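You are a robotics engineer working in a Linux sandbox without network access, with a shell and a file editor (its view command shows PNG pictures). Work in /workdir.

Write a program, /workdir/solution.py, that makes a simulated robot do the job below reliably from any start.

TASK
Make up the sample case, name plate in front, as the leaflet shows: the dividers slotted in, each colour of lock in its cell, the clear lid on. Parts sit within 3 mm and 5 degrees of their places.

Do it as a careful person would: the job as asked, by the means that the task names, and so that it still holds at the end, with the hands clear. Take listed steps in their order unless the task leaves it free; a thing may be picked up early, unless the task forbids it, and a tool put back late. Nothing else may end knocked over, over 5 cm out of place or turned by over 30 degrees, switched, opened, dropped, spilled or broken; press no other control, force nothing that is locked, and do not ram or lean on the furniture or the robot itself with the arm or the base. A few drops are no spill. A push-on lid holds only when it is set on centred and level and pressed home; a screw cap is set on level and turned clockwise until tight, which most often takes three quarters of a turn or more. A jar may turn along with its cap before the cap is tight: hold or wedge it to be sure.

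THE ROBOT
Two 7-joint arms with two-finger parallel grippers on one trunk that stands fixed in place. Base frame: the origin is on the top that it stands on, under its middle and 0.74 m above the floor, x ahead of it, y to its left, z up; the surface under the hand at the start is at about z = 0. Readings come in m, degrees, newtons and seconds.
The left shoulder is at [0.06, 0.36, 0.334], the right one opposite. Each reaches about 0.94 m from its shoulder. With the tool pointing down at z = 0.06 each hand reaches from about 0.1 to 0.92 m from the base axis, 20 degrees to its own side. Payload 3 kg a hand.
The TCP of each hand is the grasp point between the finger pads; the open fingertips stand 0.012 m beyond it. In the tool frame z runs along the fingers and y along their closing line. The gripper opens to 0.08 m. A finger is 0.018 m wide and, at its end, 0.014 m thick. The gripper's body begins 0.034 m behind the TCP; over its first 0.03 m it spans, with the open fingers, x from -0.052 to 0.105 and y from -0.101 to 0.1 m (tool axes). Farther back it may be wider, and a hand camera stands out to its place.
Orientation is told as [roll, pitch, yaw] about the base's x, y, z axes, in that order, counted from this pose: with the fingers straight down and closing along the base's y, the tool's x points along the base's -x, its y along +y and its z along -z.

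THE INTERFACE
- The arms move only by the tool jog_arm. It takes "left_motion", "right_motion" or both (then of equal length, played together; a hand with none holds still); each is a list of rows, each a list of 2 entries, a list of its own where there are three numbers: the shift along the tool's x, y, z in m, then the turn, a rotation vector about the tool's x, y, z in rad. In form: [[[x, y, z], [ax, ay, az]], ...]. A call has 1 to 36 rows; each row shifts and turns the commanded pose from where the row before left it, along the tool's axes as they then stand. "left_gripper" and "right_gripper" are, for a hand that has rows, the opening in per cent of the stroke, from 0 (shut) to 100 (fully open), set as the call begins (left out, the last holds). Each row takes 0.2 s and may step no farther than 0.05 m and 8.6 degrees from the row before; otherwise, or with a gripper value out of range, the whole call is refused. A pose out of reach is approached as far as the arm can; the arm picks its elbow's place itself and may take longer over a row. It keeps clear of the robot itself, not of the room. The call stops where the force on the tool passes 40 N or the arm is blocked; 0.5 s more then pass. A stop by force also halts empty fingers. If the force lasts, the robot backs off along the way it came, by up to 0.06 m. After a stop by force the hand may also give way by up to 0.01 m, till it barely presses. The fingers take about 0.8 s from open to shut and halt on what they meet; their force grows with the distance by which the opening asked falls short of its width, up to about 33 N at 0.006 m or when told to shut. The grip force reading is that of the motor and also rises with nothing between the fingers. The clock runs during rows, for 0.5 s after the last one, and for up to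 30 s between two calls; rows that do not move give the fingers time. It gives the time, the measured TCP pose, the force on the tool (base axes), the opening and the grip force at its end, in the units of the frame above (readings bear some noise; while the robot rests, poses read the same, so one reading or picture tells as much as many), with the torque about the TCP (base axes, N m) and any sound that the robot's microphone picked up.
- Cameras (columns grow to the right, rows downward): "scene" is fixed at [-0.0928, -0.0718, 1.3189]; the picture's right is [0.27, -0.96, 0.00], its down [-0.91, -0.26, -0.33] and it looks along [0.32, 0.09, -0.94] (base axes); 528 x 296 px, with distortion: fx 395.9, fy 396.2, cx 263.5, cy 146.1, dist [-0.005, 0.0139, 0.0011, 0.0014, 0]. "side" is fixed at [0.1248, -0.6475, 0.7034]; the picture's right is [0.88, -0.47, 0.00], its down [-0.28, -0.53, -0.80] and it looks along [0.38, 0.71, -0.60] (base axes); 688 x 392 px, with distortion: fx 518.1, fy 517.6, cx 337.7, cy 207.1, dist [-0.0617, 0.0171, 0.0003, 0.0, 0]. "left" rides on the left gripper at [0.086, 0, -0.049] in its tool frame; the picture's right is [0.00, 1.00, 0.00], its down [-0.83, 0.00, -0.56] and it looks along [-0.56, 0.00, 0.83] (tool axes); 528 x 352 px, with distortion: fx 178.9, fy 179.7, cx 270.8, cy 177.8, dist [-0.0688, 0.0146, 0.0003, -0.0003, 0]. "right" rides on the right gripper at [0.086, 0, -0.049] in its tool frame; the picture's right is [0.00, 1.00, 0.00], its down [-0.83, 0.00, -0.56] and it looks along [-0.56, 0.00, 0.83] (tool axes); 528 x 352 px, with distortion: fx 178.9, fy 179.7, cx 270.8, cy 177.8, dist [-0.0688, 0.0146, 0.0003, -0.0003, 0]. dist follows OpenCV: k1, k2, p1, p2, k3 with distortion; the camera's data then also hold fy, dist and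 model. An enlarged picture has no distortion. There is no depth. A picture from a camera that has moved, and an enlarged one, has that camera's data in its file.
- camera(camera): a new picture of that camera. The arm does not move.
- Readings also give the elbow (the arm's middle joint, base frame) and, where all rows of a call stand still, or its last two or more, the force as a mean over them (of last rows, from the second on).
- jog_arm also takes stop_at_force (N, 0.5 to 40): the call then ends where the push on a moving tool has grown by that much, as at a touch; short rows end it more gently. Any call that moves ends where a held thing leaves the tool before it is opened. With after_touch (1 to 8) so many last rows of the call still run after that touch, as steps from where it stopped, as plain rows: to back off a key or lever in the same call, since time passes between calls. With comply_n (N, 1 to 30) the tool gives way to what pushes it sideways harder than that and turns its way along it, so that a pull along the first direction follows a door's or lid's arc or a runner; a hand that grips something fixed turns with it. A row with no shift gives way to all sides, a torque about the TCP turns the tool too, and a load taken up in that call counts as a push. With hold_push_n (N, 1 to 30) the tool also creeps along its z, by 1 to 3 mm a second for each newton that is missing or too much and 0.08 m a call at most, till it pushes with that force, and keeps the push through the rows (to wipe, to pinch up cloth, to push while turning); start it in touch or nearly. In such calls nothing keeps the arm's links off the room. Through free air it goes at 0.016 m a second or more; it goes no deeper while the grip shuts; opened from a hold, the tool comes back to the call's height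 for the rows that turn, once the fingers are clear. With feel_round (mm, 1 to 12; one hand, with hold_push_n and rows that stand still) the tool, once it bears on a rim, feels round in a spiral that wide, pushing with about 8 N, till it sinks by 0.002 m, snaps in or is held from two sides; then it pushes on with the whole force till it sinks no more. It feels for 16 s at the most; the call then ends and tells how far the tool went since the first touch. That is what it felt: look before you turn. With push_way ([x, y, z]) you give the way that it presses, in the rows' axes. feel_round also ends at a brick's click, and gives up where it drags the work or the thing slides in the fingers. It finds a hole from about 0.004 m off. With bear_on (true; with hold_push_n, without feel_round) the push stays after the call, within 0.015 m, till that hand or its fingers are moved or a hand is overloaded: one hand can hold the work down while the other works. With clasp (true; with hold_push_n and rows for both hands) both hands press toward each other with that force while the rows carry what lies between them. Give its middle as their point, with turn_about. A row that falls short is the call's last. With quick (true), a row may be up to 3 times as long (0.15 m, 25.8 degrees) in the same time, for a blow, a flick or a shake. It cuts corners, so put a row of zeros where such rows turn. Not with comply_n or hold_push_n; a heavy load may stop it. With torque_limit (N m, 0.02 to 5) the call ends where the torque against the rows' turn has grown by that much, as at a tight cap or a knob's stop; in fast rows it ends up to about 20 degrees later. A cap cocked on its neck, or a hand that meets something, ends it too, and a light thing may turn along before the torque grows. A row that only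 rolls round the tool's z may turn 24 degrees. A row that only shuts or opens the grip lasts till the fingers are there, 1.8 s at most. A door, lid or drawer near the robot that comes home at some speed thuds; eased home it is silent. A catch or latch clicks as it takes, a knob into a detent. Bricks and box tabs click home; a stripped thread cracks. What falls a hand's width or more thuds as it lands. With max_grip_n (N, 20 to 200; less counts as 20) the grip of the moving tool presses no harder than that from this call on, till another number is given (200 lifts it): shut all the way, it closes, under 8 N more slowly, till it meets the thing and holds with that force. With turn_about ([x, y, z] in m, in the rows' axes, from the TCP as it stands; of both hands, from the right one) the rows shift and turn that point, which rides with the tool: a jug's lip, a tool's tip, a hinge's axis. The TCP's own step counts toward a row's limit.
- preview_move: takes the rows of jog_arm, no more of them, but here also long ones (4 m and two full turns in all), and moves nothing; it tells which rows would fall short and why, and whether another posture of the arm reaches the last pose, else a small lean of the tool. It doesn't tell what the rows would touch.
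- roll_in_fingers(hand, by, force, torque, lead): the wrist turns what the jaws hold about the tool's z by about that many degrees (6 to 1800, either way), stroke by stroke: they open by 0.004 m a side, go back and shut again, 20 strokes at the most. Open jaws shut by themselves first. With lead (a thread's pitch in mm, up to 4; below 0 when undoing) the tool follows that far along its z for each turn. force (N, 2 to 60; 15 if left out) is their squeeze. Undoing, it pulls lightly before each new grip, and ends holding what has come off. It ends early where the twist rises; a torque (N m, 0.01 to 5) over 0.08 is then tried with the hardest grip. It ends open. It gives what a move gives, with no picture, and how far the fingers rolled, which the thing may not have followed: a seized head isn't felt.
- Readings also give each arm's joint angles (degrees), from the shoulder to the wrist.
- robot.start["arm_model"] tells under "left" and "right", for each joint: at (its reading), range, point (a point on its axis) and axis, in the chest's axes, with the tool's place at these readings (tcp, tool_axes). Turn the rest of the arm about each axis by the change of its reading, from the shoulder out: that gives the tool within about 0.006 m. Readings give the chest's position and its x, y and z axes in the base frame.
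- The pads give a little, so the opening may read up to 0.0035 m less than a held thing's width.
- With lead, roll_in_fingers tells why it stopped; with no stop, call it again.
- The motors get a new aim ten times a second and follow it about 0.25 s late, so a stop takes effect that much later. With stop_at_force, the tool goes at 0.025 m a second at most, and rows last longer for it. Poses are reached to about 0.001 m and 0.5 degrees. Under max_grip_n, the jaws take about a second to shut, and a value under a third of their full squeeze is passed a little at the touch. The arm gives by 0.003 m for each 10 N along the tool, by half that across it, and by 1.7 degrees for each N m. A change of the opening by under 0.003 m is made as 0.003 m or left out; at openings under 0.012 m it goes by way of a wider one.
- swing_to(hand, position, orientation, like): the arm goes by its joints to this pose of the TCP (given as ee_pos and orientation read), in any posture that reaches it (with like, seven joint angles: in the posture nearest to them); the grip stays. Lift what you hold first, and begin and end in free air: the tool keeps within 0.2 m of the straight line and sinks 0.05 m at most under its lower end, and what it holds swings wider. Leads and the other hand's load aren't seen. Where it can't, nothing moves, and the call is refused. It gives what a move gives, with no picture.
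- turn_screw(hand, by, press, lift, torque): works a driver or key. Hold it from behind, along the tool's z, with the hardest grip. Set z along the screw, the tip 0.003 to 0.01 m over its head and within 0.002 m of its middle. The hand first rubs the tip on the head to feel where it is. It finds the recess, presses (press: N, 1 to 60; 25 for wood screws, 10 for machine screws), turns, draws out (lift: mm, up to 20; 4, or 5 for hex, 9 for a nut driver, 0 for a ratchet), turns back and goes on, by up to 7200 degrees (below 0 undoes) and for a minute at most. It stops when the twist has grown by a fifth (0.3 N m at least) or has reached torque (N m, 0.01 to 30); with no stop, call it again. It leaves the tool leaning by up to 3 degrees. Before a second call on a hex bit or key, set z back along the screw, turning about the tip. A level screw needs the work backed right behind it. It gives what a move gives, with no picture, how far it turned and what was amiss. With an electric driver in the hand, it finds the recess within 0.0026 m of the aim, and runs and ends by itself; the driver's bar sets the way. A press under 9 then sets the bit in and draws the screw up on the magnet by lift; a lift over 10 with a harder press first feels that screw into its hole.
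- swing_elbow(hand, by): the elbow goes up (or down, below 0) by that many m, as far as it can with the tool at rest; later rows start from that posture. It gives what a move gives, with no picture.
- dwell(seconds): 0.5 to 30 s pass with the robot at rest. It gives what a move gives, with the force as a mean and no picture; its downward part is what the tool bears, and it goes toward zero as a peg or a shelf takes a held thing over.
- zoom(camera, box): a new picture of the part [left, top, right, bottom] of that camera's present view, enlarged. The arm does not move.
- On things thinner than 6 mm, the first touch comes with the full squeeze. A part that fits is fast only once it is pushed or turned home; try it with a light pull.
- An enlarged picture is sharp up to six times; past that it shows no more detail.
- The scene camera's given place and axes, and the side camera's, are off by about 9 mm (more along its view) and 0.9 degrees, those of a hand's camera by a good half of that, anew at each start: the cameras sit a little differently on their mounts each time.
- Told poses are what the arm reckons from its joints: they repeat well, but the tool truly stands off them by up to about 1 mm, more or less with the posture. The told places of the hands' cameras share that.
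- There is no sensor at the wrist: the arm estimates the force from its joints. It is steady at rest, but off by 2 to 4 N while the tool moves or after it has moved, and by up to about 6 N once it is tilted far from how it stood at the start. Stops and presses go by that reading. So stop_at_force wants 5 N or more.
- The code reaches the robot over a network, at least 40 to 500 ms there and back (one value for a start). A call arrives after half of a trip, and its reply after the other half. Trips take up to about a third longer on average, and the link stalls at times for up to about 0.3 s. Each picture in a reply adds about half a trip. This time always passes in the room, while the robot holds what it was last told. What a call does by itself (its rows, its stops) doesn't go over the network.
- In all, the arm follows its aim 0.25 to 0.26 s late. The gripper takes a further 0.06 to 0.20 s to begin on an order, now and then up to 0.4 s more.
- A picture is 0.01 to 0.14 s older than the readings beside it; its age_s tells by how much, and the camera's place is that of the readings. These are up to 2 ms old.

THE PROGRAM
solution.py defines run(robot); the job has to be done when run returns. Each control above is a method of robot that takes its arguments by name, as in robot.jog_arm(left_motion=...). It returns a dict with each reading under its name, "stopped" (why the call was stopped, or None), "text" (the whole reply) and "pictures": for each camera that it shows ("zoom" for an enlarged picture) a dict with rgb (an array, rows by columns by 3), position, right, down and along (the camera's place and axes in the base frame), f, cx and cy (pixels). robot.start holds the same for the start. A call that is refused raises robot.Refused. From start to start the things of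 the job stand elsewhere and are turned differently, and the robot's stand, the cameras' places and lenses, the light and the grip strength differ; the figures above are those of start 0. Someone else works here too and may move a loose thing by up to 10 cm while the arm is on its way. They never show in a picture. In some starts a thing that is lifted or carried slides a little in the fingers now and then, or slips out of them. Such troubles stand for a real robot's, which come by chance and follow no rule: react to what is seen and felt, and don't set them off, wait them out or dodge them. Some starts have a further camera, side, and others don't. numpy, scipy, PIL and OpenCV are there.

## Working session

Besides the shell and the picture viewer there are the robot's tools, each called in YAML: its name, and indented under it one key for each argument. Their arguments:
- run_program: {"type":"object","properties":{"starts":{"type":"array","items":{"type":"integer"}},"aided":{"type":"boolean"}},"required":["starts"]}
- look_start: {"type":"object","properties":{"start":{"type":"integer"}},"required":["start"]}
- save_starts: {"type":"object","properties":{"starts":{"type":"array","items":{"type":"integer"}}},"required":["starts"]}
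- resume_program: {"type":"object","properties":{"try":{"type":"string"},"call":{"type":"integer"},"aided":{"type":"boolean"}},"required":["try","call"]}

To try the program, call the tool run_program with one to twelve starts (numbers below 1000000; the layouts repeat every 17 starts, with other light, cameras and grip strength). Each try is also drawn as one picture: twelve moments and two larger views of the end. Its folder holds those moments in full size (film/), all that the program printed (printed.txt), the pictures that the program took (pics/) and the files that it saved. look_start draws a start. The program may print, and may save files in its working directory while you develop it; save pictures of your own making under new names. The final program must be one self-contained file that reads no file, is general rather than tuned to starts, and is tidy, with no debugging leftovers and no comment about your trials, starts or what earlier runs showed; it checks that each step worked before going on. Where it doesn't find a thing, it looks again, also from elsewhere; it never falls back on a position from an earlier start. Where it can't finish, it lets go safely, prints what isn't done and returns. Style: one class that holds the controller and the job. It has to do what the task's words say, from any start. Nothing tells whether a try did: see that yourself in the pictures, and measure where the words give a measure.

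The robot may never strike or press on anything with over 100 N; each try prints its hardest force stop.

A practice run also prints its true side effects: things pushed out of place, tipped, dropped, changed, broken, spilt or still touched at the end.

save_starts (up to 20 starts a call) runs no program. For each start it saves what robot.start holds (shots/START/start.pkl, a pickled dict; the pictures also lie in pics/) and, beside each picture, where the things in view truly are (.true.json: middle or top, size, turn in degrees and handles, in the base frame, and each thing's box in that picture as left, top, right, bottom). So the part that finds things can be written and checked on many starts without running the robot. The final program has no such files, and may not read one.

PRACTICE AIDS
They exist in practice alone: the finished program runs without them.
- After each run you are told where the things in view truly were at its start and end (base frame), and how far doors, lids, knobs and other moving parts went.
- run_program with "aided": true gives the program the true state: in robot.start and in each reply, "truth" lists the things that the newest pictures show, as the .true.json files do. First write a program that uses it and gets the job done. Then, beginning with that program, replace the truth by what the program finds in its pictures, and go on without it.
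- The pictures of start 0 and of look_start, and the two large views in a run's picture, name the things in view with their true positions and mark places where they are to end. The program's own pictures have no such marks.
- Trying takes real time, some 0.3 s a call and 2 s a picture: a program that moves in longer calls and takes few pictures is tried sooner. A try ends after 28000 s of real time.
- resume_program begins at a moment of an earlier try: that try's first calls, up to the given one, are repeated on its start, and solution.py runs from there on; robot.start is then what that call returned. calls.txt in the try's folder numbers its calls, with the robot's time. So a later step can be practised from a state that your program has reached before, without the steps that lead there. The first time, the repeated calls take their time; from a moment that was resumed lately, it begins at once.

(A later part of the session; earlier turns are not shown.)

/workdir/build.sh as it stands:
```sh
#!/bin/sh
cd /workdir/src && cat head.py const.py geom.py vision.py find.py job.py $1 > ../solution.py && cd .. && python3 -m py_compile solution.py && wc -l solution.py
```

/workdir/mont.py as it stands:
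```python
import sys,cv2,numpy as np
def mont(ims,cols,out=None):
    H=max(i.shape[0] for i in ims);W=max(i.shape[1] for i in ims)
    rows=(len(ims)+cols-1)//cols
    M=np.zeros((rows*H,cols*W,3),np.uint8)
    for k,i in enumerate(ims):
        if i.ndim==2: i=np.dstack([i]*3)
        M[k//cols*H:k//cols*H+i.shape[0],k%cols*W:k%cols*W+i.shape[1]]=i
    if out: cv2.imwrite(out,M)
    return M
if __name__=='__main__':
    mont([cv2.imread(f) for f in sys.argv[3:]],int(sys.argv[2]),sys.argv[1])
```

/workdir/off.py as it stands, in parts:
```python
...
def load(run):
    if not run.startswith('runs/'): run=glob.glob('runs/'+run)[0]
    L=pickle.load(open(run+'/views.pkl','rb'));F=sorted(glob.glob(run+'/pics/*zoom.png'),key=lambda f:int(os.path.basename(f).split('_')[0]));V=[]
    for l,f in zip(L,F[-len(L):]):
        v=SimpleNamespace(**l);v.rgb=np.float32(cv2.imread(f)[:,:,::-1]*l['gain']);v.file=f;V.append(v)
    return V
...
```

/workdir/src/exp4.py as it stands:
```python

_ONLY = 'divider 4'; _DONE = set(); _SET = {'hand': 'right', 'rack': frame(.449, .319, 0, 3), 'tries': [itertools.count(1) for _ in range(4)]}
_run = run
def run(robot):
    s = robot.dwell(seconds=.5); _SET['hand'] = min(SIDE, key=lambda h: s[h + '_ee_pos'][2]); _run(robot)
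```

```bash
cd /workdir && cat src/head.py src/const.py src/dev.py src/exp.py src/exp2.py; cat chk.py; (cd src && cat head.py const.py geom.py vision.py find.py job.py) | diff cand_069.py -
```

```text
"""Makes up the sample case: dividers slotted in, each lock in its cell, the lid on.

Lengths are in metres, angles in degrees, poses are 4 x 4 matrices in the base frame.
A hand's frame has the TCP at its origin, z up the fingers, y along their closing
line and x away from the hand's camera. A thing's frame has its origin in the middle
of its underside. Its x points away from the name plate (case, lid), along the strip
(divider), toward the long divider (rack) or toward the plunger (lock).
"""
import itertools
from contextlib import suppress
from functools import partial
from types import SimpleNamespace

import cv2
import numpy as np
from scipy.ndimage import gaussian_filter1d, maximum_filter1d
from scipy.optimize import least_squares
from scipy.spatial.transform import Rotation

inv, norm = np.linalg.inv, np.linalg.norm

# The robot.
SIDE = {"left": 1, "right": -1}
OTHER = {"left": "right", "right": "left"}
SHOULDER = np.array([0.06, 0.36])
WRIST_MIDDLE = -45.0
TO_TOOL = np.array([-1.0, 1.0, -1.0])
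CAMERA = np.array([[0, 0.82659, 0.5628, -0.086], [1, 0, 0, 0],
                   [0, 0.5628, -0.82659, 0.049], [0, 0, 0, 1]])
STROKE, EMPTY, FINGERTIP = 0.08, 0.0009, 0.012

# The parts, as half sizes and heights.
CASE, RIM, LINING = (0.070, 0.098), (0.066, 0.094), (0.060, 0.088)
CASE_TOP, LEDGE, FLOOR = 0.038, 0.031, 0.006
SLOT_PITCH, ROW_OFFSET = 0.04475, 0.03075
LONG, SHORT, STRIP, STRIP_TOP = 0.0915, 0.0635, 0.0015, 0.024
RACK, RACK_TOP = (0.056, 0.040), 0.005
LID, LID_FRAME, LID_TOP, PANE_TOP, KNOB_TOP = (0.063, 0.091), 0.004, 0.0042, 0.0032, 0.023
LID_FOOTPRINT = [[(-LID[0], -LID[1], -1), (*LID, 1)]]
LOCK_TOP, LOCK_SIDE_TOP, LOCK_MIDDLE = 0.0184, 0.028, -0.0045
LOCK_FOOTPRINT = [[(-0.0236, -0.013, -1), (0.0236, 0.013, 1)]]
LOCK_X = np.array([-23.6, -22.1, -20.1, -16.6, -11.6, -5.6, 0.4, 6.4, 12.4]) / 1000
LOCK_HALF_WIDTH = np.array([7.9, 10.1, 11.7, 13.2, 14.3, 14.8, 14.5, 13.4, 11.3]) / 1000
LOCK_HALF_HEIGHT = np.array([6.5, 8.0, 8.7, 9.1, 9.2, 9.2, 9.2, 9.0, 8.2]) / 1000

RACK_SLOTS = (-0.048, -0.016, 0.016, 0.048)
HUES = {"red": 0, "orange": 21, "yellow": 47, "green": 133, "blue": 225, "purple": 267}

# What the leaflet shows, as seen from the name plate: the back row, then the front row.
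PLAN = ("red", "orange", "yellow", "green", "blue", "purple", "white", "black")

# The leaflets lean back behind the parts, and a wall stands behind them.
LEAFLET_SLOPE, LEAFLET_DEPTH = 0.53, 0.17

# How the hands work.
HAND_OUTLINE = np.array([(x, side * y, z) for side in (1, -1) for x, y, z in (
    (0.046, 0.012, 0.034), (0.012, 0.096, 0.034), (-0.012, 0.096, 0.034), (-0.105, 0.03, 0.034),
    (0.03, 0.055, 0.034), (-0.06, 0.05, 0.034), (0.009, 0.033, -FINGERTIP),
    (0.06, 0.04, 0.11), (0.06, 0.04, 0.2), (0.05, 0.05, 0.3), (-0.05, 0.05, 0.3))])
CRUISE, LID_CRUISE, HOVER, PRESS = 0.075, 0.13, 0.056, 0.0025
READY, PARKED = (0.54, -55, 0.13), (0.38, 30, 0.34)
MEETING, HANDS_APART = (0.43, 0.0, 0.28), 0.104
LOOKOUTS = ((0.39, -0.06), (0.39, 0.2), (0.28, 0.08), (0.28, -0.15), (0.3, 0.33), (0.39, -0.3))



# ---- development hooks (not part of the final program)
import pickle as _pk, sys as _sys, traceback as _tb
_L = open("dev.txt", "w"); _V = []; _T = {}; _J = []
np.set_printoptions(precision=1, suppress=True, linewidth=200)
def _log(*a): print(f"[{len(_V)-1} t{_J[0].state['clock']:.0f}]", *a, file=_L, flush=True)
def _dif(a, b):
    d = inv(a) @ b; return np.r_[d[:3, 3] * 1000, Rotation.from_matrix(d[:3, :3]).as_rotvec(degrees=True)]
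def _who():
    f = _sys._getframe(2); n = []
    while f:
        if 'self' in f.f_locals and isinstance(f.f_locals['self'], SampleCaseJob) and not f.f_code.co_name.startswith(('<', '_')): n.append(f.f_code.co_name)
        f = f.f_back
    return '<'.join(n[:3])
class _R:
    def __init__(s, r): s.r = r; s.truth = None
    def __getattr__(s, k): return getattr(s.r, k)
    def zoom(s, **k):
        o = s.r.zoom(**k); s.truth = o.get('truth'); s.raw = o['pictures']['zoom']['rgb']; return o
    def swing_to(s, **k):
        o = s.r.swing_to(**k)
        if o['stopped']: _log('STOP swing', o['stopped'][:110], o[_J[0].hand + '_ee_pos'])
        return o
    def jog_arm(s, **k):
        o = s.r.jog_arm(**k)
        if o['stopped']: _log('STOP', _who(), o['stopped'][:110], o[_J[0].hand + '_ee_pos'], o[_J[0].hand + '_contact_force'], o[_J[0].hand + '_opening'])
        for key in o:
            if 'sound' in key and o[key]: _log('SOUND', o[key])
        return o
def _wrap(name, after):
    f = getattr(SampleCaseJob, name)
    def _g(self, *a, **k):
        r = f(self, *a, **k); after(self, r, *a); return r
    setattr(SampleCaseJob, name, _g)
def _look(self, v, *a):
    d = dict(vars(v)); rgb = d.pop('rgb'); d['gain'] = rgb.mean((0, 1), dtype=float) / np.mean(self.robot.raw, (0, 1)); d.update(tag=_who(), side=self.hand, truth=self.robot.truth, case=self.case, screens=list(v.screens), fits=[]); _V.append(d)
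    _pk.dump(_V, open('views.pkl', 'wb'))
_wrap('look', _look)
_wrap('feel', lambda s, r, *a: _log('feel', _who(), f'{r*1000:.1f}', _dif(a[0], s.pose()), s.state[s.hand + '_contact_force']))
_wrap('grasp', lambda s, r, *a: _log('grasp', s.hand, _dif(a[0], s.pose()), s.opening(), s.state[s.hand + '_joint angles']))
_wrap('slide', lambda s, r, *a: _log('slide', _dif(a[0], a[1])))
_wrap('calibrate', lambda s, r, *a: _log('mount', s.hand, _dif(CAMERA, s.mount[s.hand]), _dif(frame(), s.case)))
_wrap('attempt', lambda s, r, *a: _log('STEP', a[0], r))
_wrap('let_go', lambda s, r, *a: _log('TROUBLE', str(_sys.exc_info()[1])[:60], s.hand, (_dif(frame(), s.balked[-1][1]), _dif(s.balked[-1][1], s.pose()), s.state[s.hand + '_joint angles']) if 'hand' in str(_sys.exc_info()[1]) else ''))
_fit = fit
def fit(view, model, pose, spread, shade=None, loose=0):
    p, q = _fit(view, model, pose, spread, shade, loose); w = _who()
    if not w.startswith(('see_', 'centre_lock')) and model is not case_outline and model.__name__ != 'rows':
        e = ''; key = {case_model: 'sample case', lid_model: 'case lid', lock_model: 'sample lock'}.get(model, 'g divider|t divider')
        c = place(p, (0, 0, {case_model: .019, lid_model: .0115, lock_model: .009}.get(model, .012)))
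        T = [t for t in _V[-1]['truth'] or [] if any(k in t['name'] for k in key.split('|'))]
        if T:
            t = min(T, key=lambda t: norm(t['centre'] - c)); e = f"err {(c - t['centre']) * 1000} {wrap(yaw_of(p) - t['yaw'], 90):.1f} tilt {t['tilt']}"
        _log('fit', w, key[-7:], _dif(pose, p), f'{q:.2f}', e); _V[-1]['fits'].append((key, pose, p, q, drawn(view, model, p)[1]))
    return p, q
_flic = fit_lock_in_cell
def fit_lock_in_cell(view, cell):
    p, q = _flic(view, cell); c = place(p, (0, 0, .009)); e = ''; T = [t for t in _V[-1]['truth'] or [] if 'sample lock' in t['name']]
    if T: t = min(T, key=lambda t: norm(t['centre'] - c)); e = f"{t['name'][:3]} err {(c - t['centre']) * 1000} {wrap(yaw_of(p) - t['yaw'] - 90):.1f} tilt {t['tilt']}"
    _log('cell', _dif(cell, p)[[0, 1, 5]], f'{q:.2f}', e); _V[-1]['fits'].append(('sample lock', cell, p, q, drawn(view, lock_model, p)[1])); return p, q
def _finder(name, show):
    f = globals()[name]
    def g(*a, **k):
        r = f(*a, **k); _log(name, show(r, *a)); return r
    globals()[name] = g
_xy = lambda p: None if p is None else _dif(frame(), p)[[0, 1, 5]]
_finder('find_case', lambda r, *a: f'{_xy(r[0])} {r[1]:.2f}'); _finder('find_lid', lambda r, *a: f'{_xy(r[0])} {r[1]:.2f}')
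_finder('find_rack', lambda r, *a: f'{r[0] and _xy(r[0][0])} {r[1]:.2f}'); _finder('find_leaflet', lambda r, *a: _xy(r))
_finder('find_lock', lambda r, *a: f'{a[1]} {_xy(r[0])} {r[1]:.2f}' + ' SIDE' * int(r[0] is not None and tilt_of(r[0]) > 45)); _finder('colour_patch', lambda r, *a: r is not None and r[:2] * 1000); _finder('solve_mount', lambda r, *a: round(r[2], 2))
def run(robot):
    j = SampleCaseJob(_R(robot)); _J.append(j)
    if '_ONLY' in globals():
        import re as _re
        if 'left' not in robot.start.get('pictures', {}): j.robot.start = dict(robot.start, pictures={h: robot.camera(camera=h)['pictures'][h] for h in SIDE})
        j.state.update(robot.dwell(seconds=.5)); j.aim = {h: j.pose(h) for h in SIDE}
        _a = j.attempt; j.placed |= _DONE; j.taken_at.update(globals().get('_TAKEN', {})); vars(j).update(globals().get('_SET', {})); j.attempt = lambda n, *a: _a(n, *a) if _re.search('camera|table|' + _ONLY, n) else True
    try: j.run()
    finally: _pk.dump(_V, open('views.pkl', 'wb'))
    if j.robot.truth:
        T = j.robot.truth; c = [t for t in T if t['name'] == 'sample case']
        if c:
            C = frame(*c[0]['centre'][:2], 0, c[0]['yaw'] + 90) @ frame(.0005); o = []
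            for t in T:
                p = inv(C) @ frame(*t.get('centre', (0, 0, 0)), t.get('yaw', 0) + 90); n = t['name']
                if 'sample lock' in n: G = [cell(PLAN.index(n.split()[0])) @ frame(z=.009)]
                elif n.endswith('divider'): G = [seat(k)[1] @ frame(z=.012, yaw=90) for k in range(4)]
                elif 'case lid' in n: G = [frame(z=LEDGE + .0115)]
                else: continue
                d = min((_dif(g, p if 'lock' in n else facing_like(p, g)) for g in G), key=norm); o.append((n[:3], round(norm(d[:3]), 1), round(abs(d[5])), t['tilt'], round(d[0], 1), round(d[1], 1)))
            print(len(o), 'worst mm', max(k[1] for k in o), 'deg', max(k[2] for k in o), 'tilt', max(k[3] for k in o)); _log('END', [tuple(map(str, k)) for k in o])
_finder('fit_held_lid', lambda r, *a: f'{_dif(frame(), r[0] @ inv(a[1]))} {r[1]:.2f}')
_wrap('see_stray', lambda s, r, *a: _log('stray', r is not None and (_dif(frame(), level(r, r[2, 3]))[[0, 1, 2, 5]], lies(r), round(np.degrees(np.arcsin(r[2, 0])))), [(t['centre'], t['yaw'], t['tilt']) for t in s.robot.truth or [] if t['name'].endswith('divider') and r is not None and norm(r[:2, 3] - t['centre'][:2]) < .02]))
_wrap('pinch', lambda s, r, *a: _log('pinch', s.hand, r))
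_wrap('hand_over', lambda s, r, *a: _log('handed to', s.hand, s.opening(), s.state[s.hand + '_joint angles']))
_wrap('free_lid', lambda s, r, *a: _log('free_lid', _xy(r), round(s.knob_strain(r), 4)))
def _rack(s, r, *a):
    for t in s.robot.truth or []:
        if s.rack is None and s.placed and t['name'] == 'divider holder': s.rack = frame(*t['centre'][:2], 0, t['yaw'] + 90)
_wrap('see_lid', _rack)

_ONLY = 'divider'; _DONE = set()
_ins = SampleCaseJob.insert_divider; _dropped = set()
def _insert(j, half, held, goal):
    k = half, round(goal[1, 3], 3)
    if k not in _dropped:
        _dropped.add(k); rng = np.random.default_rng(int(abs(j.case[0, 3]) * 1e7))
        goal = j.choose([goal, goal @ frame(yaw=180)], lambda way: [j.case @ way @ inv(held)])
        P = straight(j.pose(), j.case @ level(goal @ inv(held), CRUISE), .005); u = rng.uniform()
        j.travel(P[int(u * len(P))] @ frame(roll=rng.uniform(-10, 10))); j.release(.02); _log('DROP', k, round(u, 2))
        raise RuntimeError(f'practice drop {u:.2f}')
    return _ins(j, half, held, goal)
SampleCaseJob.insert_divider = _insert


class _R:
    def __init__(s, r): s.r = r; s.stops = []
    def __getattr__(s, k): return getattr(s.r, k)
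    def jog_arm(s, **k):
        o = s.r.jog_arm(**k)
        if o['stopped']: s.stops.append(o['stopped'].split(' at ')[-1][:4] if 'limit' in o['stopped'] else 'soft')
        return o
def run(robot):
    j = SampleCaseJob(_R(robot)); rng = np.random.default_rng(0)
    z = FLOOR + LOCK_TOP + FINGERTIP
    j.aim['right'] = frame(0.2545, -0.0780, z - PRESS, 0)
    j.move(frame(0.2522, -0.0778, z - PRESS), 0.0008, stop_at_force=20, rest=2)
    print('first', j.robot.stops); out = {}
    for k in range(360):
        step = 0.0008
        j.move(level(j.pose(), z + 0.002), 0.003, opening=0.0); j.robot.stops = []
        T = {t['name']: t for t in robot.zoom(camera='right', box=[150, 50, 400, 300])['truth']}
        if 'green sample lock' not in T or 'sample case' not in T: print('lost', k); break
        P = lambda n: frame(*T[n]['centre'][:2], 0, T[n]['yaw'] + 90)
        goal = level(P('sample case') @ cell(3)) @ frame((0.003, 0)[k % 2], rng.normal() * 0.0005)
        spot = frame(rng.uniform(-0.001, 0.002), 0, z - PRESS); touch, end = P('green sample lock') @ spot, goal @ spot
        j.move(raised(touch, 0.0045), 0.003)
        if j.move(touch, 0.0015, stop_at_force=25) and j.move(end, step, stop_at_force=20, rest=2):
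            j.move(frame(*(end - j.pose())[:2, 3]) @ end, step, stop_at_force=20, rest=2)
        o = out.setdefault((step, k % 2), [[], []]); o[0] += j.robot.stops; o[1].append((j.pose() - end)[0, 3] * 1000)
    for key, (s, e) in out.items(): print(key, s, len(e), round(np.mean(e), 2), round(np.std(e), 2))
import numpy as np,sys
# each line: start, then x y yaw (mm, deg) of case, long, 3 short, 8 locks, lid
for line in sys.stdin:
    v=list(map(float,line.split()))
    if not v: continue
    s=int(v[0]);P=np.array(v[1:]).reshape(-1,3);c=P[0];a=np.radians(c[2]+90)
    R=np.array([[np.cos(a),-np.sin(a)],[np.sin(a),np.cos(a)]])
    G=[(0,0),(0,44.75),(0,0),(0,-44.75)]+[(30.75*(1 if i<4 else -1),44.75*(1.5-i%4)) for i in range(8)]+[(0,0)]
    d=np.linalg.norm((P[1:,:2]-c[:2])@R-G,axis=1)
    off=np.array([0,90,90,90]+[0]*9);per=np.array([180]*4+[360]*8+[180])
    t=abs((P[1:,2]-c[2]-off+per/2)%per-per/2)
    print(s,'worst mm %.1f (part %d) deg %.0f'%(d.max(),d.argmax(),t.max()))
1310c1310
<         """Picks up a fallen divider and sets it across a corner of the case, its ends free."""
---
>         """Picks up a fallen divider and lays it flat across a corner of the case, its ends free."""
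1312c1312,1313
<         shelves = [frame(RIM[0] - 0.02, side * (RIM[1] - 0.02), CASE_TOP, yaw - 45 * side)
---
>         inset = 0.02 if lies(strip) else 0.029
>         shelves = [frame(RIM[0] - inset, side * (RIM[1] - inset), CASE_TOP, yaw - 45 * side)
1328a1330,1333
>         if not lies(strip):
>             outward = np.sign(shelf[:3, 1] @ shelf[:3, 3])
>             self.brush([self.case @ shelf @ frame(0, outward * y, 0.019 + FINGERTIP, yaw_of(hold))
>                         for y in (-0.026, -0.005)])
1372,1378c1377,1379
<         if strip is None or strip[2, 3] < CASE_TOP - 0.016:
<             raise RuntimeError("the divider did not stay on the rim")
<         if lies(strip):
<             return self.hand_over(half, strip)
<         strip, hold = level(strip, CASE_TOP), divider_hold(0.0775 - half)
<         strip = self.choose([strip, strip @ frame(yaw=180)], lambda strip: [strip @ hold])
<         return self.take_divider(half, strip, hold)
---
>         if strip is None or not lies(strip) or strip[2, 3] < CASE_TOP - 0.016:
>             raise RuntimeError("the divider does not lie flat on the rim")
>         return self.hand_over(half, strip)
```

```bash
cd /workdir && ./build.sh "dev.py exp4.py" && sed -n 285,300p runs/069_start168/calls.txt | cut -c1-200
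```

```text
1834 solution.py
285 706.5 s dwell
286 708.1 s jog_arm
287 715.9 s jog_arm
288 717.1 s jog_arm
289 718.5 s jog_arm
290 719.8 s jog_arm
291 721.0 s jog_arm
292 722.6 s jog_arm
293 724.4 s jog_arm
294 725.4 s jog_arm
295 732.2 s jog_arm
296 734.5 s swing_to
297 737.7 s jog_arm
298 737.8 s zoom
299 742.5 s jog_arm
300 742.6 s zoom
```

resume_program:
  try: "069_start168"
  call: 296
  aided: true

```text
start 168: the program ran to its end; ended at 1034 s after 99 calls; force stops 0; side effects: none; picture: runs/071_start168/film.png
truly, at the start (base frame, m): sample case middle [0.295, 0.008, 0.019], turned -88.0 degrees; long divider middle [0.497, 0.321, 0.017], turned -87.0 degrees; short divider middle [0.401, 0.316, 0.017], turned -87.0 degrees; short divider middle [0.433, 0.318, 0.017], turned -87.0 degrees; short divider middle [0.465, 0.32, 0.017], turned -87.0 degrees; red sample lock middle [0.5, 0.081, 0.009], turned -86.0 degrees; orange sample lock middle [0.425, 0.018, 0.009], turned -84.0 degrees; yellow sample lock middle [0.503, -0.041, 0.009], turned -87.0 degrees; green sample lock middle [0.403, 0.191, 0.009], turned -85.0 degrees; blue sample lock middle [0.424, -0.061, 0.009], turned 32.0 degrees; purple sample lock middle [0.495, 0.009, 0.009], turned -103.0 degrees; white sample lock middle [0.428, 0.1, 0.009], turned -73.0 degrees; black sample lock middle [0.498, 0.186, 0.009], turned -97.0 degrees; clear case lid middle [0.268, 0.303, 0.012], turned -112.0 degrees; sample leaflet middle [0.639, 0.16, 0.133], turned -90.0 degrees; divider holder middle [0.449, 0.319, 0.007], turned -87.0 degrees
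truly, at the end (base frame, m): sample case middle [0.295, 0.008, 0.019], turned -89.0 degrees; long divider middle [0.296, 0.008, 0.018], turned -89.0 degrees; short divider middle [0.294, 0.053, 0.018], turned 2.0 degrees; short divider middle [0.296, 0.008, 0.018], turned 2.0 degrees; short divider middle [0.296, -0.037, 0.018], turned -179.0 degrees; red sample lock middle [0.5, 0.081, 0.009], turned -86.0 degrees; orange sample lock middle [0.425, 0.018, 0.009], turned -84.0 degrees; yellow sample lock middle [0.503, -0.041, 0.009], turned -87.0 degrees; green sample lock middle [0.403, 0.191, 0.009], turned -85.0 degrees; blue sample lock middle [0.424, -0.061, 0.009], turned 32.0 degrees; purple sample lock middle [0.495, 0.009, 0.009], turned -103.0 degrees; white sample lock middle [0.428, 0.1, 0.009], turned -73.0 degrees; black sample lock middle [0.498, 0.186, 0.009], turned -97.0 degrees; clear case lid middle [0.26, 0.303, 0.012], turned -109.0 degrees; return spring middle [0.46, -0.625, 0.023], turned -90.0 degrees; return spring middle [0.46, -0.69, 0.023], turned -90.0 degrees
The case is made up.
13 worst mm 338.0 deg 121 tilt 0
```

```bash
cd /workdir && cat runs/071_start168/dev.txt | cut -c1-220 | tail -50
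```

```text
[11 t800] solve_mount 0.57
[11 t800] solve_mount 0.66
[11 t800] mount right [-2.9  0.5  5.7 -0.   0.1  0. ] [295.7   8.3   0.    0.    0.    1.5]
[11 t800] STEP set up the right camera True
[13 t814] find_leaflet [ 540.3 -280.4    0. ]
[13 t814] find_rack [ 456. -288.    0.] 0.81
[13 t814] find_rack [404. 312.  15.] 0.00
[13 t814] find_lid [241.3 241.9 -19. ] 0.40
[13 t814] find_lid [262.  302.3 -19. ] 0.99
[13 t814] find_lock red [500.5  80.    3.7] 0.80
[13 t814] find_lock red [501.1  79.8   4.3] 0.82
[13 t814] find_lock orange [426.  17.   4.] 0.67
[13 t814] find_lock orange [426.2  17.2   7.8] 0.87
[13 t814] find_lock yellow [502.6 -47.9 122.4] 0.53 SIDE
[13 t814] find_lock yellow [504.5 -41.6   8. ] 0.70
[13 t814] find_lock green [403.7 190.    3.8] 0.83
[13 t814] find_lock green [404.1 190.2   6.1] 0.85
[13 t814] find_lock blue [424.  -61.2 123.2] 0.76
[13 t814] find_lock blue [424.7 -61.3 121.4] 0.98
[13 t814] find_lock purple [495.3   8.6 -14.4] 0.84
[13 t814] find_lock purple [496.2   8.7 -10.7] 0.79
[13 t814] find_lock white [427.6 108.8  11.1] 0.61 SIDE
[13 t814] find_lock white [429.9  97.8  19.7] 0.58
[13 t814] find_lock black [498.5 185.5  -7.4] 0.88
[13 t814] find_lock black [498.8 185.3  -6.9] 0.81
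[13 t814] STEP look over the table True
[14 t853] fit refit_case<inspect<divider_seated le case [-0.1  0.4 -0.4 -0.  -0.  -0. ] 0.72 err [ 1.   0.5 -0.2] 0.5 tilt 0
[14 t853] fit divider_seated<slot_divider<attempt divider [  0.2  -0.  -16.1   0.   -5.5   0. ] 0.04 err [  0.2 -44.2 -16.2] -0.5 tilt 0
[15 t858] stray (array([339.1,  85.7,  33.3, 136.8]), np.False_, 0) [([0.339, 0.084, 0.05], 137.0, 180)]
[16 t866] stray (array([340.4,  82.9,  42.7, 136.7]), np.False_, 0) [([0.339, 0.084, 0.05], 137.0, 180)]
[16 t883] feel pinch<shelve<retrieve_divider 1.1 [ 0.2 -0.   1.1 -0.1 -0.   0. ] [0.2, 0.6, 1.2]
[16 t885] pinch right 0.0027
[17 t890] fit refit_case<hover_at_case<shelve le case [-0.4  0.1 -0.3  0.  -0.  -0.1] 0.95 err [ 0.5  0.3 -0.1] 0.4 tilt 0
[17 t892] STOP follow<move<feel stopped in row 25 (right hand): the force on the tool changed by as much as was asked; the commanded pose now  [0.3313, 0.0741, 0.0556] [-0.2, -0.8, 0.4] 0.0027
[17 t899] STOP follow<move<feel stopped in row 3 (right hand): the force on the tool changed by as much as was asked; the commanded pose now l [0.3316, 0.0745, 0.0556] [0.2, -0.3, 0.0] 0.0027
[17 t902] feel shelve<retrieve_divider<slot_divider 11.6 [-0.3 -0.8 11.6 -0.1  0.  -0. ] [0.1, -0.3, -0.2]
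[17 t909] feel brush<shelve<retrieve_divider 0.1 [ 0.8  0.5  0.1 -0.1  0.  -0. ] [1.0, -0.7, 2.5]
[18 t918] stray (array([347.5,  94.7,  39.9, -43.7]), np.True_, 2) [([0.339, 0.085, 0.039], 136.0, 90)]
[19 t934] stray (array([347.5,  94.8,  40.8, -43.5]), np.True_, 2) [([0.339, 0.085, 0.039], 136.0, 90)]
[19 t956] feel grasp<hand_over<retrieve_divider 0.7 [ 0.5  0.7  0.7  0.1  0.1 -0.1] [-0.5, 0.4, 2.0]
[19 t958] grasp right [ 0.6  0.6  0.8  0.1  0.1 -0.1] 0.023 [21.0, 29.4, 26.9, 131.1, -31.2, 25.6, -62.9]
[19 t996] handed to left 0.0024 [118.9, -30.2, -83.1, 141.0, 24.5, 19.4, -171.7]
[20 t1007] fit refit_case<hover_at_case<insert_divider le case [-0.3  0.2 -0.3 -0.  -0.  -0.1] 0.87 err [ 0.9 -0.5  0.1] -0.5 tilt 0
[21 t1007] fit insert_divider<slot_divider<attempt divider [ 1.4  0.8 -0.   0.1 -0.   0.4] 1.00 err [0.7 1.  2.4] 1.0 tilt 3
[21 t1012] STOP follow<move<feel stopped in row 13 (left hand): the force on the tool changed by as much as was asked; the commanded pose now l [0.2518, -0.0375, 0.0282] [-1.2, -0.2, 1.2] 0.0024
[21 t1018] feel insert_divider<slot_divider<attempt 2.2 [-0.5  0.5  2.2  0.  -0.4  0.1] [-1.4, 0.0, 1.2]
[22 t1025] fit refit_case<inspect<divider_seated le case [-0.1 -0.3 -0.4 -0.   0.  -0. ] 0.85 err [ 1.1  0.5 -0. ] 0.5 tilt 0
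[22 t1025] fit divider_seated<slot_divider<attempt divider [-1.   0.   1.4  0.  -0.1 -0. ] 0.99 err [0.3 0.8 1.4] 0.5 tilt 0
[22 t1025] STEP slot in divider 4 True
[22 t1034] END [('lon', '0.5', '0', '0', '-0.5', '0.0'), ('sho', '0.8', '1', '0', '0.3', '0.7'), ('sho', '0.5', '1', '0', '-0.0', '-0.5'), ('sho', '0.4', '0', '0', '-0.3', '0.3'), ('red', '175.1', '3', '0', '175.0', '2.3
```

View /workdir/runs/071_start168/film.png

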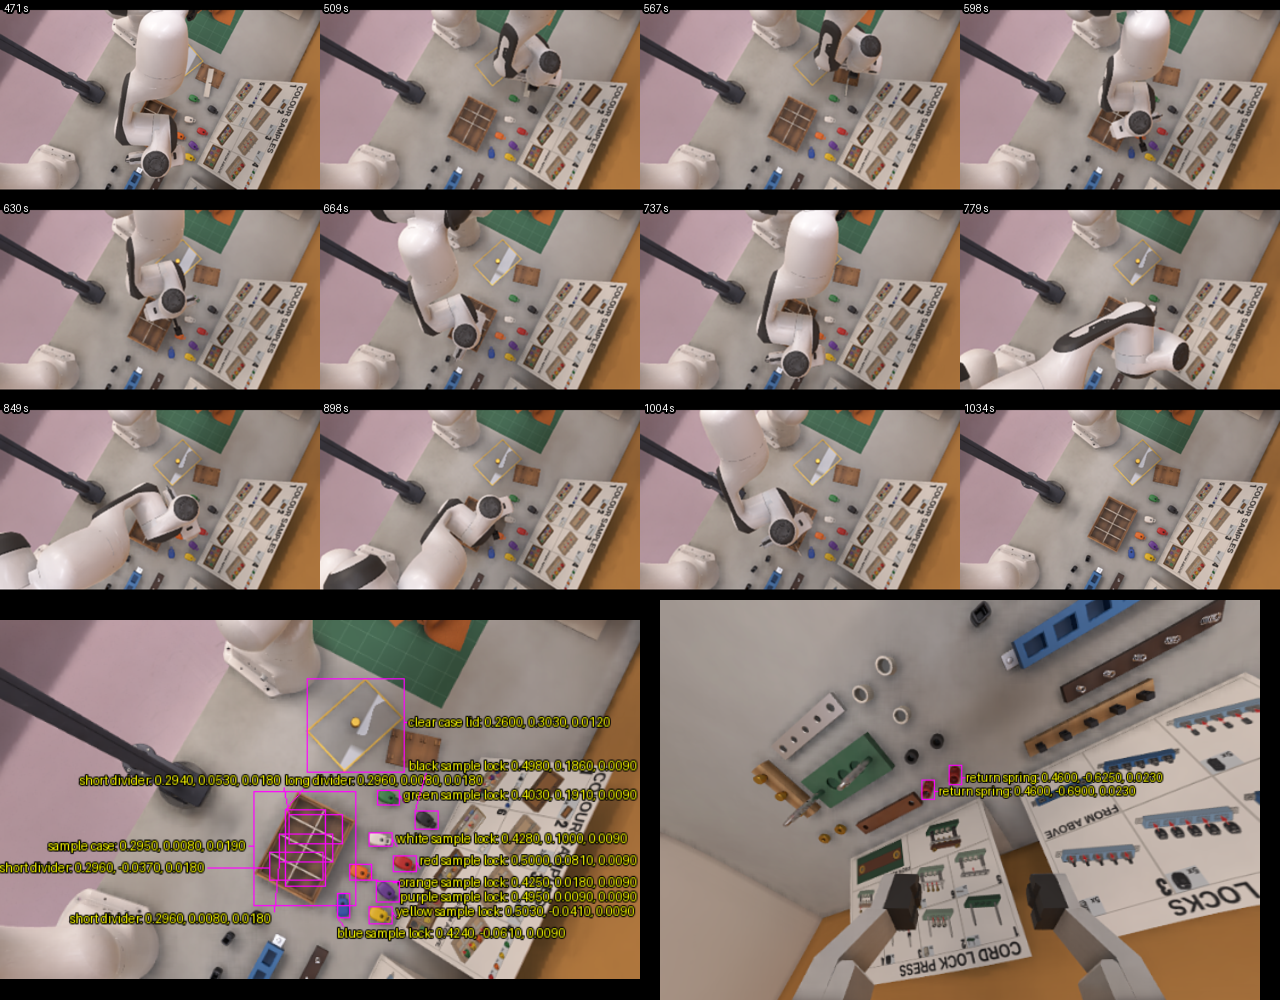

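```bash
cd /workdir && cat runs/069_start154/printed.txt; sed -n 60,100p runs/069_start154/calls.txt | tr '\n' ';'; echo; ls runs/069_start154/pics | sed -n 1,10p; python3 - <<'E'
import json,glob,re
for f in sorted(glob.glob('runs/069_start154/pics/*.json')):
    n=int(re.findall(r'(\d+)_',f.split('/')[-1])[0])
    if 66<=n<=96:
        d=json.load(open(f)); print(f.split('/')[-1], d.get('position'))
E
cat pc.py; cat src/exp3.py
```

```text
The case is made up.
60 173.9 s jog_arm;61 175.8 s jog_arm;62 180.0 s jog_arm;63 180.2 s zoom;64 180.5 s zoom;65 182.1 s jog_arm;66 183.3 s jog_arm;67 184.5 s jog_arm;68 185.8 s jog_arm;69 188.6 s jog_arm;70 190.2 s dwell;71 191.5 s jog_arm;72 193.2 s dwell;73 194.8 s jog_arm;74 196.2 s jog_arm;75 196.4 s zoom;76 196.7 s zoom;77 198.3 s jog_arm;78 199.6 s jog_arm;79 200.8 s jog_arm;80 203.4 s jog_arm;81 205.2 s dwell;82 206.5 s jog_arm;83 208.1 s dwell;84 209.3 s jog_arm;85 210.9 s dwell;86 212.6 s jog_arm;87 214.1 s jog_arm;88 214.2 s zoom;89 216.7 s jog_arm;90 216.8 s zoom;91 220.2 s jog_arm;92 220.3 s zoom;93 224.1 s jog_arm;94 224.2 s zoom;95 224.6 s zoom;96 226.3 s jog_arm;97 227.6 s jog_arm;98 228.8 s jog_arm;99 230.1 s jog_arm;100 232.6 s jog_arm;
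000_left.json
000_left.png
000_right.json
000_right.png
000_scene.json
000_scene.png
000_side.json
000_side.png
008_zoom.json
008_zoom.png
071_zoom.json [0.4307, 0.1798, 0.251]
073_zoom.json [0.4624, 0.076, 0.109]
082_zoom.json [0.2919, -0.1425, 0.1233]
083_zoom.json [0.2919, -0.1425, 0.1233]
095_zoom.json [0.2911, -0.1421, 0.1241]
096_zoom.json [0.2911, -0.1421, 0.1241]
import sys,glob,os,cv2
from mont import mont
def pics(run):
    Z=[int(l.split()[0]) for l in open(f'runs/{run}/calls.txt') if 'zoom' in l]
    F=sorted(glob.glob(f'runs/{run}/pics/*zoom.png'),key=lambda f:int(os.path.basename(f).split('_')[0]))
    return dict(zip(Z[-len(F):],F))
if __name__=='__main__':
    P=pics(sys.argv[1]);I=[]
    for n in sys.argv[2:]:
        im=cv2.imread(P[int(n)]);cv2.putText(im,n,(2,14),0,.5,(0,0,255));I.append(im)
    mont(I,min(3,len(I)),'v/a.png')

_ONLY = 'black|lid'; _DONE = set(PLAN); _TAKEN = {'black': frame(.446, .089, .0175, 5)}; _SET = {'hand': 'left'}
```

```bash
cd /workdir && cat src/vision.py
```

```text
# ---------------------------------------------------------------- pictures

def project(view, points):
    local = place(inv(view.eye), points)
    return local[..., :2] / np.maximum(local[..., 2:], 1e-3) * view.f + view.centre


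def sample(image, pixels, outside=None):
    border = cv2.BORDER_REPLICATE if outside is None else cv2.BORDER_CONSTANT
    return cv2.remap(image, pixels.astype(np.float32), None, cv2.INTER_LINEAR,
                     borderMode=border, borderValue=outside or 0)


def ramp(value, zero, one):
    return np.clip((value - zero) / (one - zero), 0, 1).astype(np.float32)


def table_colour(rgb):
    """The colour of the grey table, which fills much of a wide picture."""
    pixels = cv2.blur(rgb, (5, 5))[::3, ::3].reshape(-1, 3)
    colour = np.median(pixels, 0)
    for limit in (0.25, 0.12, 0.06):
        shade = pixels / colour
        tint = np.ptp(shade, axis=1) / (shade.max(1) + 1e-3) + (shade.max(1) < 0.5)
        colour = np.median(pixels[tint <= max(limit, np.quantile(tint, 0.1))], 0)
    return colour


def hsv(rgb):
    return cv2.split(cv2.cvtColor(cv2.GaussianBlur(rgb, (0, 0), 0.8), cv2.COLOR_RGB2HSV))


def hidden(points, eye, boxes):
    """Which points the boxes (lowest and highest corner) hide from the eye."""
    boxes = np.asarray(boxes, float)
    ray = (eye - points + 1e-12)[:, None]
    a = (boxes[:, 0] + 2e-4 - points[:, None]) / ray
    b = (boxes[:, 1] - 2e-4 - points[:, None]) / ray
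    enter, leave = np.minimum(a, b).max(2), np.maximum(a, b).min(2)
    return ((enter < leave) & (leave > 0) & (enter < 1)).any(1)


def hand_boxes(opening):
    """The fingertips, the fingers above them and the gripper's body."""
    boxes = [[(-0.026, -0.102, 0.036), (0.052, 0.102, 0.13)]]
    for x, inner, outer, low, high in ((0.0095, 0, 0.0147, -FINGERTIP, 0.007),
                                       (0.0105, 0.008, 0.022, 0.007, 0.016),
                                       (0.011, 0.012, 0.036, 0.016, 0.036)):
        for side in (1, -1):
            y = sorted(side * (opening / 2 + np.array([inner, outer])))
            boxes.append([(-x, y[0], low), (x, y[1], high)])
    return np.array(boxes)


def in_sight(view, points):
    """Which points lie in the picture and behind none of the view's screens."""
    pixels = project(view, points)
    seen = ((pixels > 3) & (pixels < np.array(view.rgb.shape[1::-1]) - 4)).all(1)
    for pose, boxes in view.screens:
        seen &= ~hidden(place(inv(pose), points), place(inv(pose), view.eye[:3, 3]), boxes)
    return seen


# ---------------------------------------------------------------- edge models
# A model gives, for an eye in the thing's frame, rows of a point and the edge's way there.

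def stroke(corners, spacing=0.005, closed=False):
    corners = np.asarray(corners, float)
    ends = np.roll(corners, -1, 0)
    rows = []
    for a, b in zip(corners, ends if closed else ends[:-1]):
        count = max(1, round(norm(b - a) / spacing))
        shares = (np.arange(count)[:, None] + 0.5) / count
        rows.append(np.c_[a + shares * (b - a), np.tile((b - a) / norm(b - a), (count, 1))])
    return np.vstack(rows)


def rectangle(half, z, spacing=0.005):
    x, y = half
    return stroke([(x, -y, z), (x, y, z), (-x, y, z), (-x, -y, z)], spacing, True)


def circle(x, radius, z, count):
    turn = np.linspace(0, 2 * np.pi, count, endpoint=False)
    cos, sin = np.cos(turn), np.sin(turn)
    return np.c_[x + radius * cos, radius * sin, 0 * turn + z, -sin, cos, 0 * turn]


def reverse(rows):
    return rows * [1, 1, 1, -1, -1, -1]


def carried(model, pose):
    """The model of a thing that has this pose in another frame."""
    def rows(eye):
        points, ways = np.hsplit(model(place(inv(pose), eye)), 2)
        return np.c_[place(pose, points), ways @ pose[:3, :3].T]

    return rows


def case_walls():
    (x, y), boxes = CASE, []
    for (a, b), top in ((RIM, CASE_TOP), (LINING, LEDGE)):
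        boxes += [[(-x, -y, 0), (x, -b, top)], [(-x, b, 0), (x, y, top)],
                  [(-x, -y, 0), (-a, y, top)], [(a, -y, 0), (x, y, top)]]
    return boxes


def case_outline(eye):
    corners = itertools.product((-CASE[0], CASE[0]), (-CASE[1], CASE[1]), (0, CASE_TOP))
    return outline(np.array(list(corners)), eye, 0.005)


def case_model(eye):
    rows = np.vstack([rectangle(CASE, CASE_TOP, 0.005), rectangle(RIM, CASE_TOP, 0.008),
                      rectangle(LINING, LEDGE, 0.008), rectangle(CASE, 0.0005, 0.008)])
    return rows[~hidden(rows[:, :3], eye, case_walls())]


def lid_model(eye):
    """Both borders of the brass frame."""
    inner = reverse(rectangle(np.subtract(LID, LID_FRAME), LID_TOP))
    return np.vstack([rectangle(LID, LID_TOP), inner])


def divider_top(half, notched):
    """The bright upper face of a divider, but for a border that a narrow side face blurs."""
    cuts = [k * SLOT_PITCH + side for k in (-1, 0, 1) for side in (-0.0033, 0.0033)]
    ends = [-half] + (cuts if notched else []) + [half]
    rows, z = [], STRIP_TOP
    for a, b in zip(ends[::2], ends[1::2]):
        rows += [stroke([(a, -STRIP, z), (b, -STRIP, z)], 0.003),
                 stroke([(b, STRIP, z), (a, STRIP, z)], 0.003),
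                 stroke([(b, -0.0005, z), (b, 0.0005, z)], 0.0002 if b == half else 0.001),
                 stroke([(a, 0.0005, z), (a, -0.0005, z)], 0.0002 if a == -half else 0.001)]
    rows = np.vstack(rows)

    def model(eye):
        slant = np.cross(eye - rows[:, :3], rows[:, 3:])[:, 2] / (eye[2] - z)
        return rows[(slant < 0.008) | (slant > 0.15) | (rows[:, 3] == 0)]

    return model


def divider_outline(half):
    corners = np.array(list(itertools.product((-half, half), (-STRIP, STRIP), (0, STRIP_TOP))))
    return lambda eye: outline(corners, eye, 0.001)


def outline(corners, eye, spacing):
    """The outline of a convex body."""
    ahead = (corners.mean(0) - eye) / norm(corners.mean(0) - eye)
    across = np.linalg.svd(ahead[None])[2][1]
    flat = (corners - eye) @ np.c_[across, np.cross(across, ahead)]
    flat /= ((corners - eye) @ ahead)[:, None]
    flat *= norm(corners.mean(0) - eye)
    order = cv2.convexHull((flat * 1000).astype(np.float32), returnPoints=False)[:, 0]
    order = np.r_[order, order[0]]
    length = np.r_[0, np.cumsum(norm(np.diff(flat[order], axis=0), axis=1))]
    at = np.arange(spacing / 2, length[-1], spacing)
    ways = np.diff(corners[order], axis=0)[np.searchsorted(length, at) - 1]
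    points = [np.interp(at, length, column) for column in corners[order].T]
    return np.c_[np.transpose(points), ways / norm(ways, axis=1)[:, None]]


# How a divider lies on its face, and how a lock stands on its side.
LYING = frame(0, STRIP_TOP / 2, STRIP, roll=90)
ON_SIDE = frame(0, LOCK_TOP / 2, LOCK_SIDE_TOP / 2, roll=90)


def lock_body(points):
    """Below 1 for points inside the lock's rounded body."""
    x, y, z = np.moveaxis(points, -1, 0)
    width = np.interp(x, LOCK_X, LOCK_HALF_WIDTH, 1e-6, 1e-6)
    height = np.interp(x, LOCK_X, LOCK_HALF_HEIGHT, 1e-6, 1e-6)
    return abs(y / width) ** 3.5 + abs((z - 0.009) / height) ** 3.5


def lock_corners():
    """Corners of the lock's body and of its plunger."""
    turn = np.linspace(0, 2 * np.pi, 28, endpoint=False)[:, None]
    up = np.sign(np.sin(turn)) * abs(np.sin(turn)) ** (2 / 3.5)
    out = np.sign(np.cos(turn)) * (1 - abs(up) ** 3.5) ** (1 / 3.5)
    body = np.dstack([LOCK_X + 0 * turn, LOCK_HALF_WIDTH * out, 0.009 + LOCK_HALF_HEIGHT * up])
    plunger = [(x, side * y, 0.009 + 0.0052 * z) for side in (1, -1) for z in (-1, 1)
               for x, y in ((0.01, 0.0068), (0.021, 0.0068), (0.023, 0.0055), (0.0237, 0.001))]
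    return body.reshape(-1, 3), np.array(plunger)


def lock_model(eye):
    """The outlines of the lock's body and plunger, the plunger's window and the cord hole."""
    body, plunger = lock_corners()
    rim = outline(body, eye, 0.0012)
    rim = rim[~hidden(rim[:, :3] * 2 - eye, eye, [[plunger.min(0), plunger.max(0)]])]
    window = reverse(rectangle((0.0025, 0.0044), 0.0142, 0.002)) + [0.0175, 0, 0, 0, 0, 0]
    nose = np.vstack([outline(plunger, eye, 0.0012), window])
    rays = (eye - nose[:, :3]) / norm(eye - nose[:, :3], axis=1)[:, None]
    passed = nose[:, None, :3] + rays[:, None] * np.linspace(-0.04, 0.04, 81)[:, None]
    hole = reverse(circle(0.003, 0.0045, 0.018, 20))
    return np.vstack([rim, nose[lock_body(passed).min(1) > 1], hole])


# ---------------------------------------------------------------- fitting models to pictures
# A change of pose is a shift along and a turn about the thing's own x, y and z.

def changed(pose, change):
    step = np.eye(4)
    step[:3, :3] = Rotation.from_rotvec(change[3:], degrees=True).as_matrix()
    step[:3, 3] = change[:3]
    return pose @ step


def drawn(view, model, pose):
    """The model's points in sight, their pixels, normals and motion per change of pose."""
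    rows = model(place(inv(pose), view.eye[:3, 3]))
    rows = rows[in_sight(view, place(pose, rows[:, :3]))]
    points = rows[:, :3]
    pixels = project(view, place(pose, points))
    ways = project(view, place(pose, points + 1e-4 * rows[:, 3:])) - pixels
    normals = np.c_[ways[:, 1], -ways[:, 0]] / (norm(ways, axis=1)[:, None] + 1e-12)
    motion = [(project(view, place(changed(pose, change), points)) - pixels) / change.sum()
              for change in np.diag([1e-5] * 3 + [1e-2] * 3)]
    return points, pixels, normals, np.stack(motion, -1)


def pixels_per_mm(view, pose):
    return view.f / max(place(inv(view.eye), pose[:3, 3])[2], 0.03) / 1000


def nearest_edges(view, pixels, normals, reach, shade=None):
    """How far along each normal the picture has an edge, and whether it has one.

    With a shade (a picture of one channel), only edges at which that rises count.
    """
    steps = np.arange(-reach - 3, reach + 3.01, 0.5)
    lines = pixels[:, None] + steps[:, None] * normals[:, None]
    along = normals[:, None, ::-1] * [1, -1]
    image = view.rgb if shade is None else shade
    profile = np.mean([sample(image, lines + k * along) for k in range(-2, 3)], 0)
    slope = 2 * gaussian_filter1d(profile, 1.6, axis=1, order=1)
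    if shade is None:
        slope = np.sqrt((slope ** 2).mean(2)) / (profile.mean((1, 2))[:, None] + 0.15)
    peak = (slope == maximum_filter1d(slope, 3, axis=1)) & (abs(steps) <= reach) & (slope > 0.012)
    merit = peak * np.minimum(slope, 0.15) * np.exp(-(steps / reach) ** 2)
    row, best = np.arange(len(pixels)), np.clip(merit.argmax(1), 1, len(steps) - 2)
    a, b, c = (slope[row, best + k] for k in (-1, 0, 1))
    between = np.clip(0.25 * (a - c) / (a - 2 * b + c - 1e-9), -0.5, 0.5)
    return steps[best] + between, merit.max(1) > 0


def sweep(view, model, pose, spread, shade=None):
    """The pose within the spread at which the model lies best on the picture's edges."""
    _, pixels, normals, motion = drawn(view, model, pose)
    if len(pixels) < 12:
        return pose
    blur = max(0.8, 0.45 * pixels_per_mm(view, pose))
    image = cv2.GaussianBlur(np.log(view.rgb + 0.15) if shade is None else shade, (0, 0), blur)
    gx, gy = (cv2.Sobel(image, -1, k, 1 - k, ksize=1) * blur for k in (1, 0))
    nx, ny = normals.T
    if shade is None:
        field = np.dstack([(gx * gx).mean(2), (gx * gy).mean(2), (gy * gy).mean(2)])
        weights = np.float32(np.c_[nx * nx, 2 * nx * ny, ny * ny])
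    else:
        field, weights = np.dstack([gx, gy]), np.float32(normals)
    speeds = np.quantile(abs(np.einsum("ni,nik->nk", normals, motion)), 0.97, axis=0)
    counts = np.asarray(spread) * speeds / (1.8 * blur)
    while np.prod(2 * np.round(counts) + 1) > 60000:
        counts *= 0.95
    axes = [np.linspace(-s, s, 2 * n + 1) if n else [0] for s, n in zip(spread, map(round, counts))]
    changes = np.array(list(itertools.product(*axes)), np.float32)
    scores = []
    for part in np.array_split(changes, len(changes) // 4000 + 1):
        moved = np.float32(pixels) + np.tensordot(part, np.float32(motion), (1, 2))
        slope = np.maximum(np.einsum("cni,ni->cn", sample(field, moved, 0), weights), 0)
        slope = np.sqrt(slope) if shade is None else slope
        scores.append((slope / (slope + 0.12)).mean(1))
    return changed(pose, changes[np.concatenate(scores).argmax()].astype(float))


def fit(view, model, pose, spread, shade=None, loose=0):
    """The model's pose in the picture, and the share of its edges found there.

    The pose is sought within the spread; loose adds freedom for the fine fit alone.
    """
    pose = sweep(view, model, pose, spread, shade)
    scale = pixels_per_mm(view, pose)
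    stiffness = 1 / (np.add(spread, loose) + 1e-7) ** 2
    close, total, share = max(0.7 if shade is None else 1.1, 0.35 * scale), np.zeros(6), 0.0
    for reach in (1.5, 1.5, 1.2, 1.0, 0.8, 0.8, 0.8):
        _, pixels, normals, motion = drawn(view, model, pose)
        if len(pixels) < 12:
            return pose, 0.0
        offsets, found = nearest_edges(view, pixels, normals, max(2.0, reach * scale), shade)
        slopes = np.einsum("ni,nik->nk", normals, motion)
        change = np.zeros(6)
        for _ in range(4):
            weights = found / (close ** 2 / 2 + (offsets - slopes @ change) ** 2)
            change = np.linalg.solve(slopes.T * weights @ slopes + np.diag(stiffness),
                                     slopes.T * weights @ offsets - stiffness * total)
        pose, total = changed(pose, change), total + change
        share = np.mean(found & (abs(offsets - slopes @ change) < close))
    return pose, share


def on_table(shift, turn, height=0.0):
    """The spread of a thing that stays level."""
    return np.array([shift, shift, height, 0, 0, turn])


def solve_mount(views, poses):
    """The camera's mount and the case's pose that explain all views, and the worst misfit."""
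    marks = np.array([(x * CASE[0], y * CASE[1], CASE_TOP) for x in (1, -1) for y in (1, -1)])
    seen = [project(view, place(pose, marks)) for view, pose in zip(views, poses)]

    def unpack(values):
        return (changed(CAMERA, values[:6] * ([0.001] * 3 + [1] * 3)),
                level(poses[0]) @ frame(*values[6:8] / 1000, yaw=values[8]))

    def misfit(values):
        mount, case = unpack(values)
        tried = [SimpleNamespace(eye=v.hand @ mount, f=v.f, centre=v.centre) for v in views]
        errors = [project(v, place(case, marks)) - pixels for v, pixels in zip(tried, seen)]
        return np.r_[np.ravel(errors), values[:6] * ([0.02] * 3 + [1.0] * 3)]

    result = least_squares(misfit, np.zeros(9))
    return *unpack(result.x), abs(result.fun[:-6]).max()


def agreed_mount(views, poses):
    """The same from all the views or, where that is far better, from all but one."""
    fewer = min((solve_mount(*zip(*some))
                 for some in itertools.combinations(zip(views, poses), len(views) - 1)),
                key=lambda solution: solution[2])
    whole = solve_mount(views, poses)
    return whole if whole[2] < fewer[2] + 0.7 else fewer
```

```bash
cd /workdir && python3 pc.py 069_start154 63 64 75 76 94 95 && cat > src/exp5.py <<'E'

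_ONLY = 'divider 1'; _DONE = set()
E
./build.sh "dev.py exp5.py"
```

```text
1831 solution.py
```

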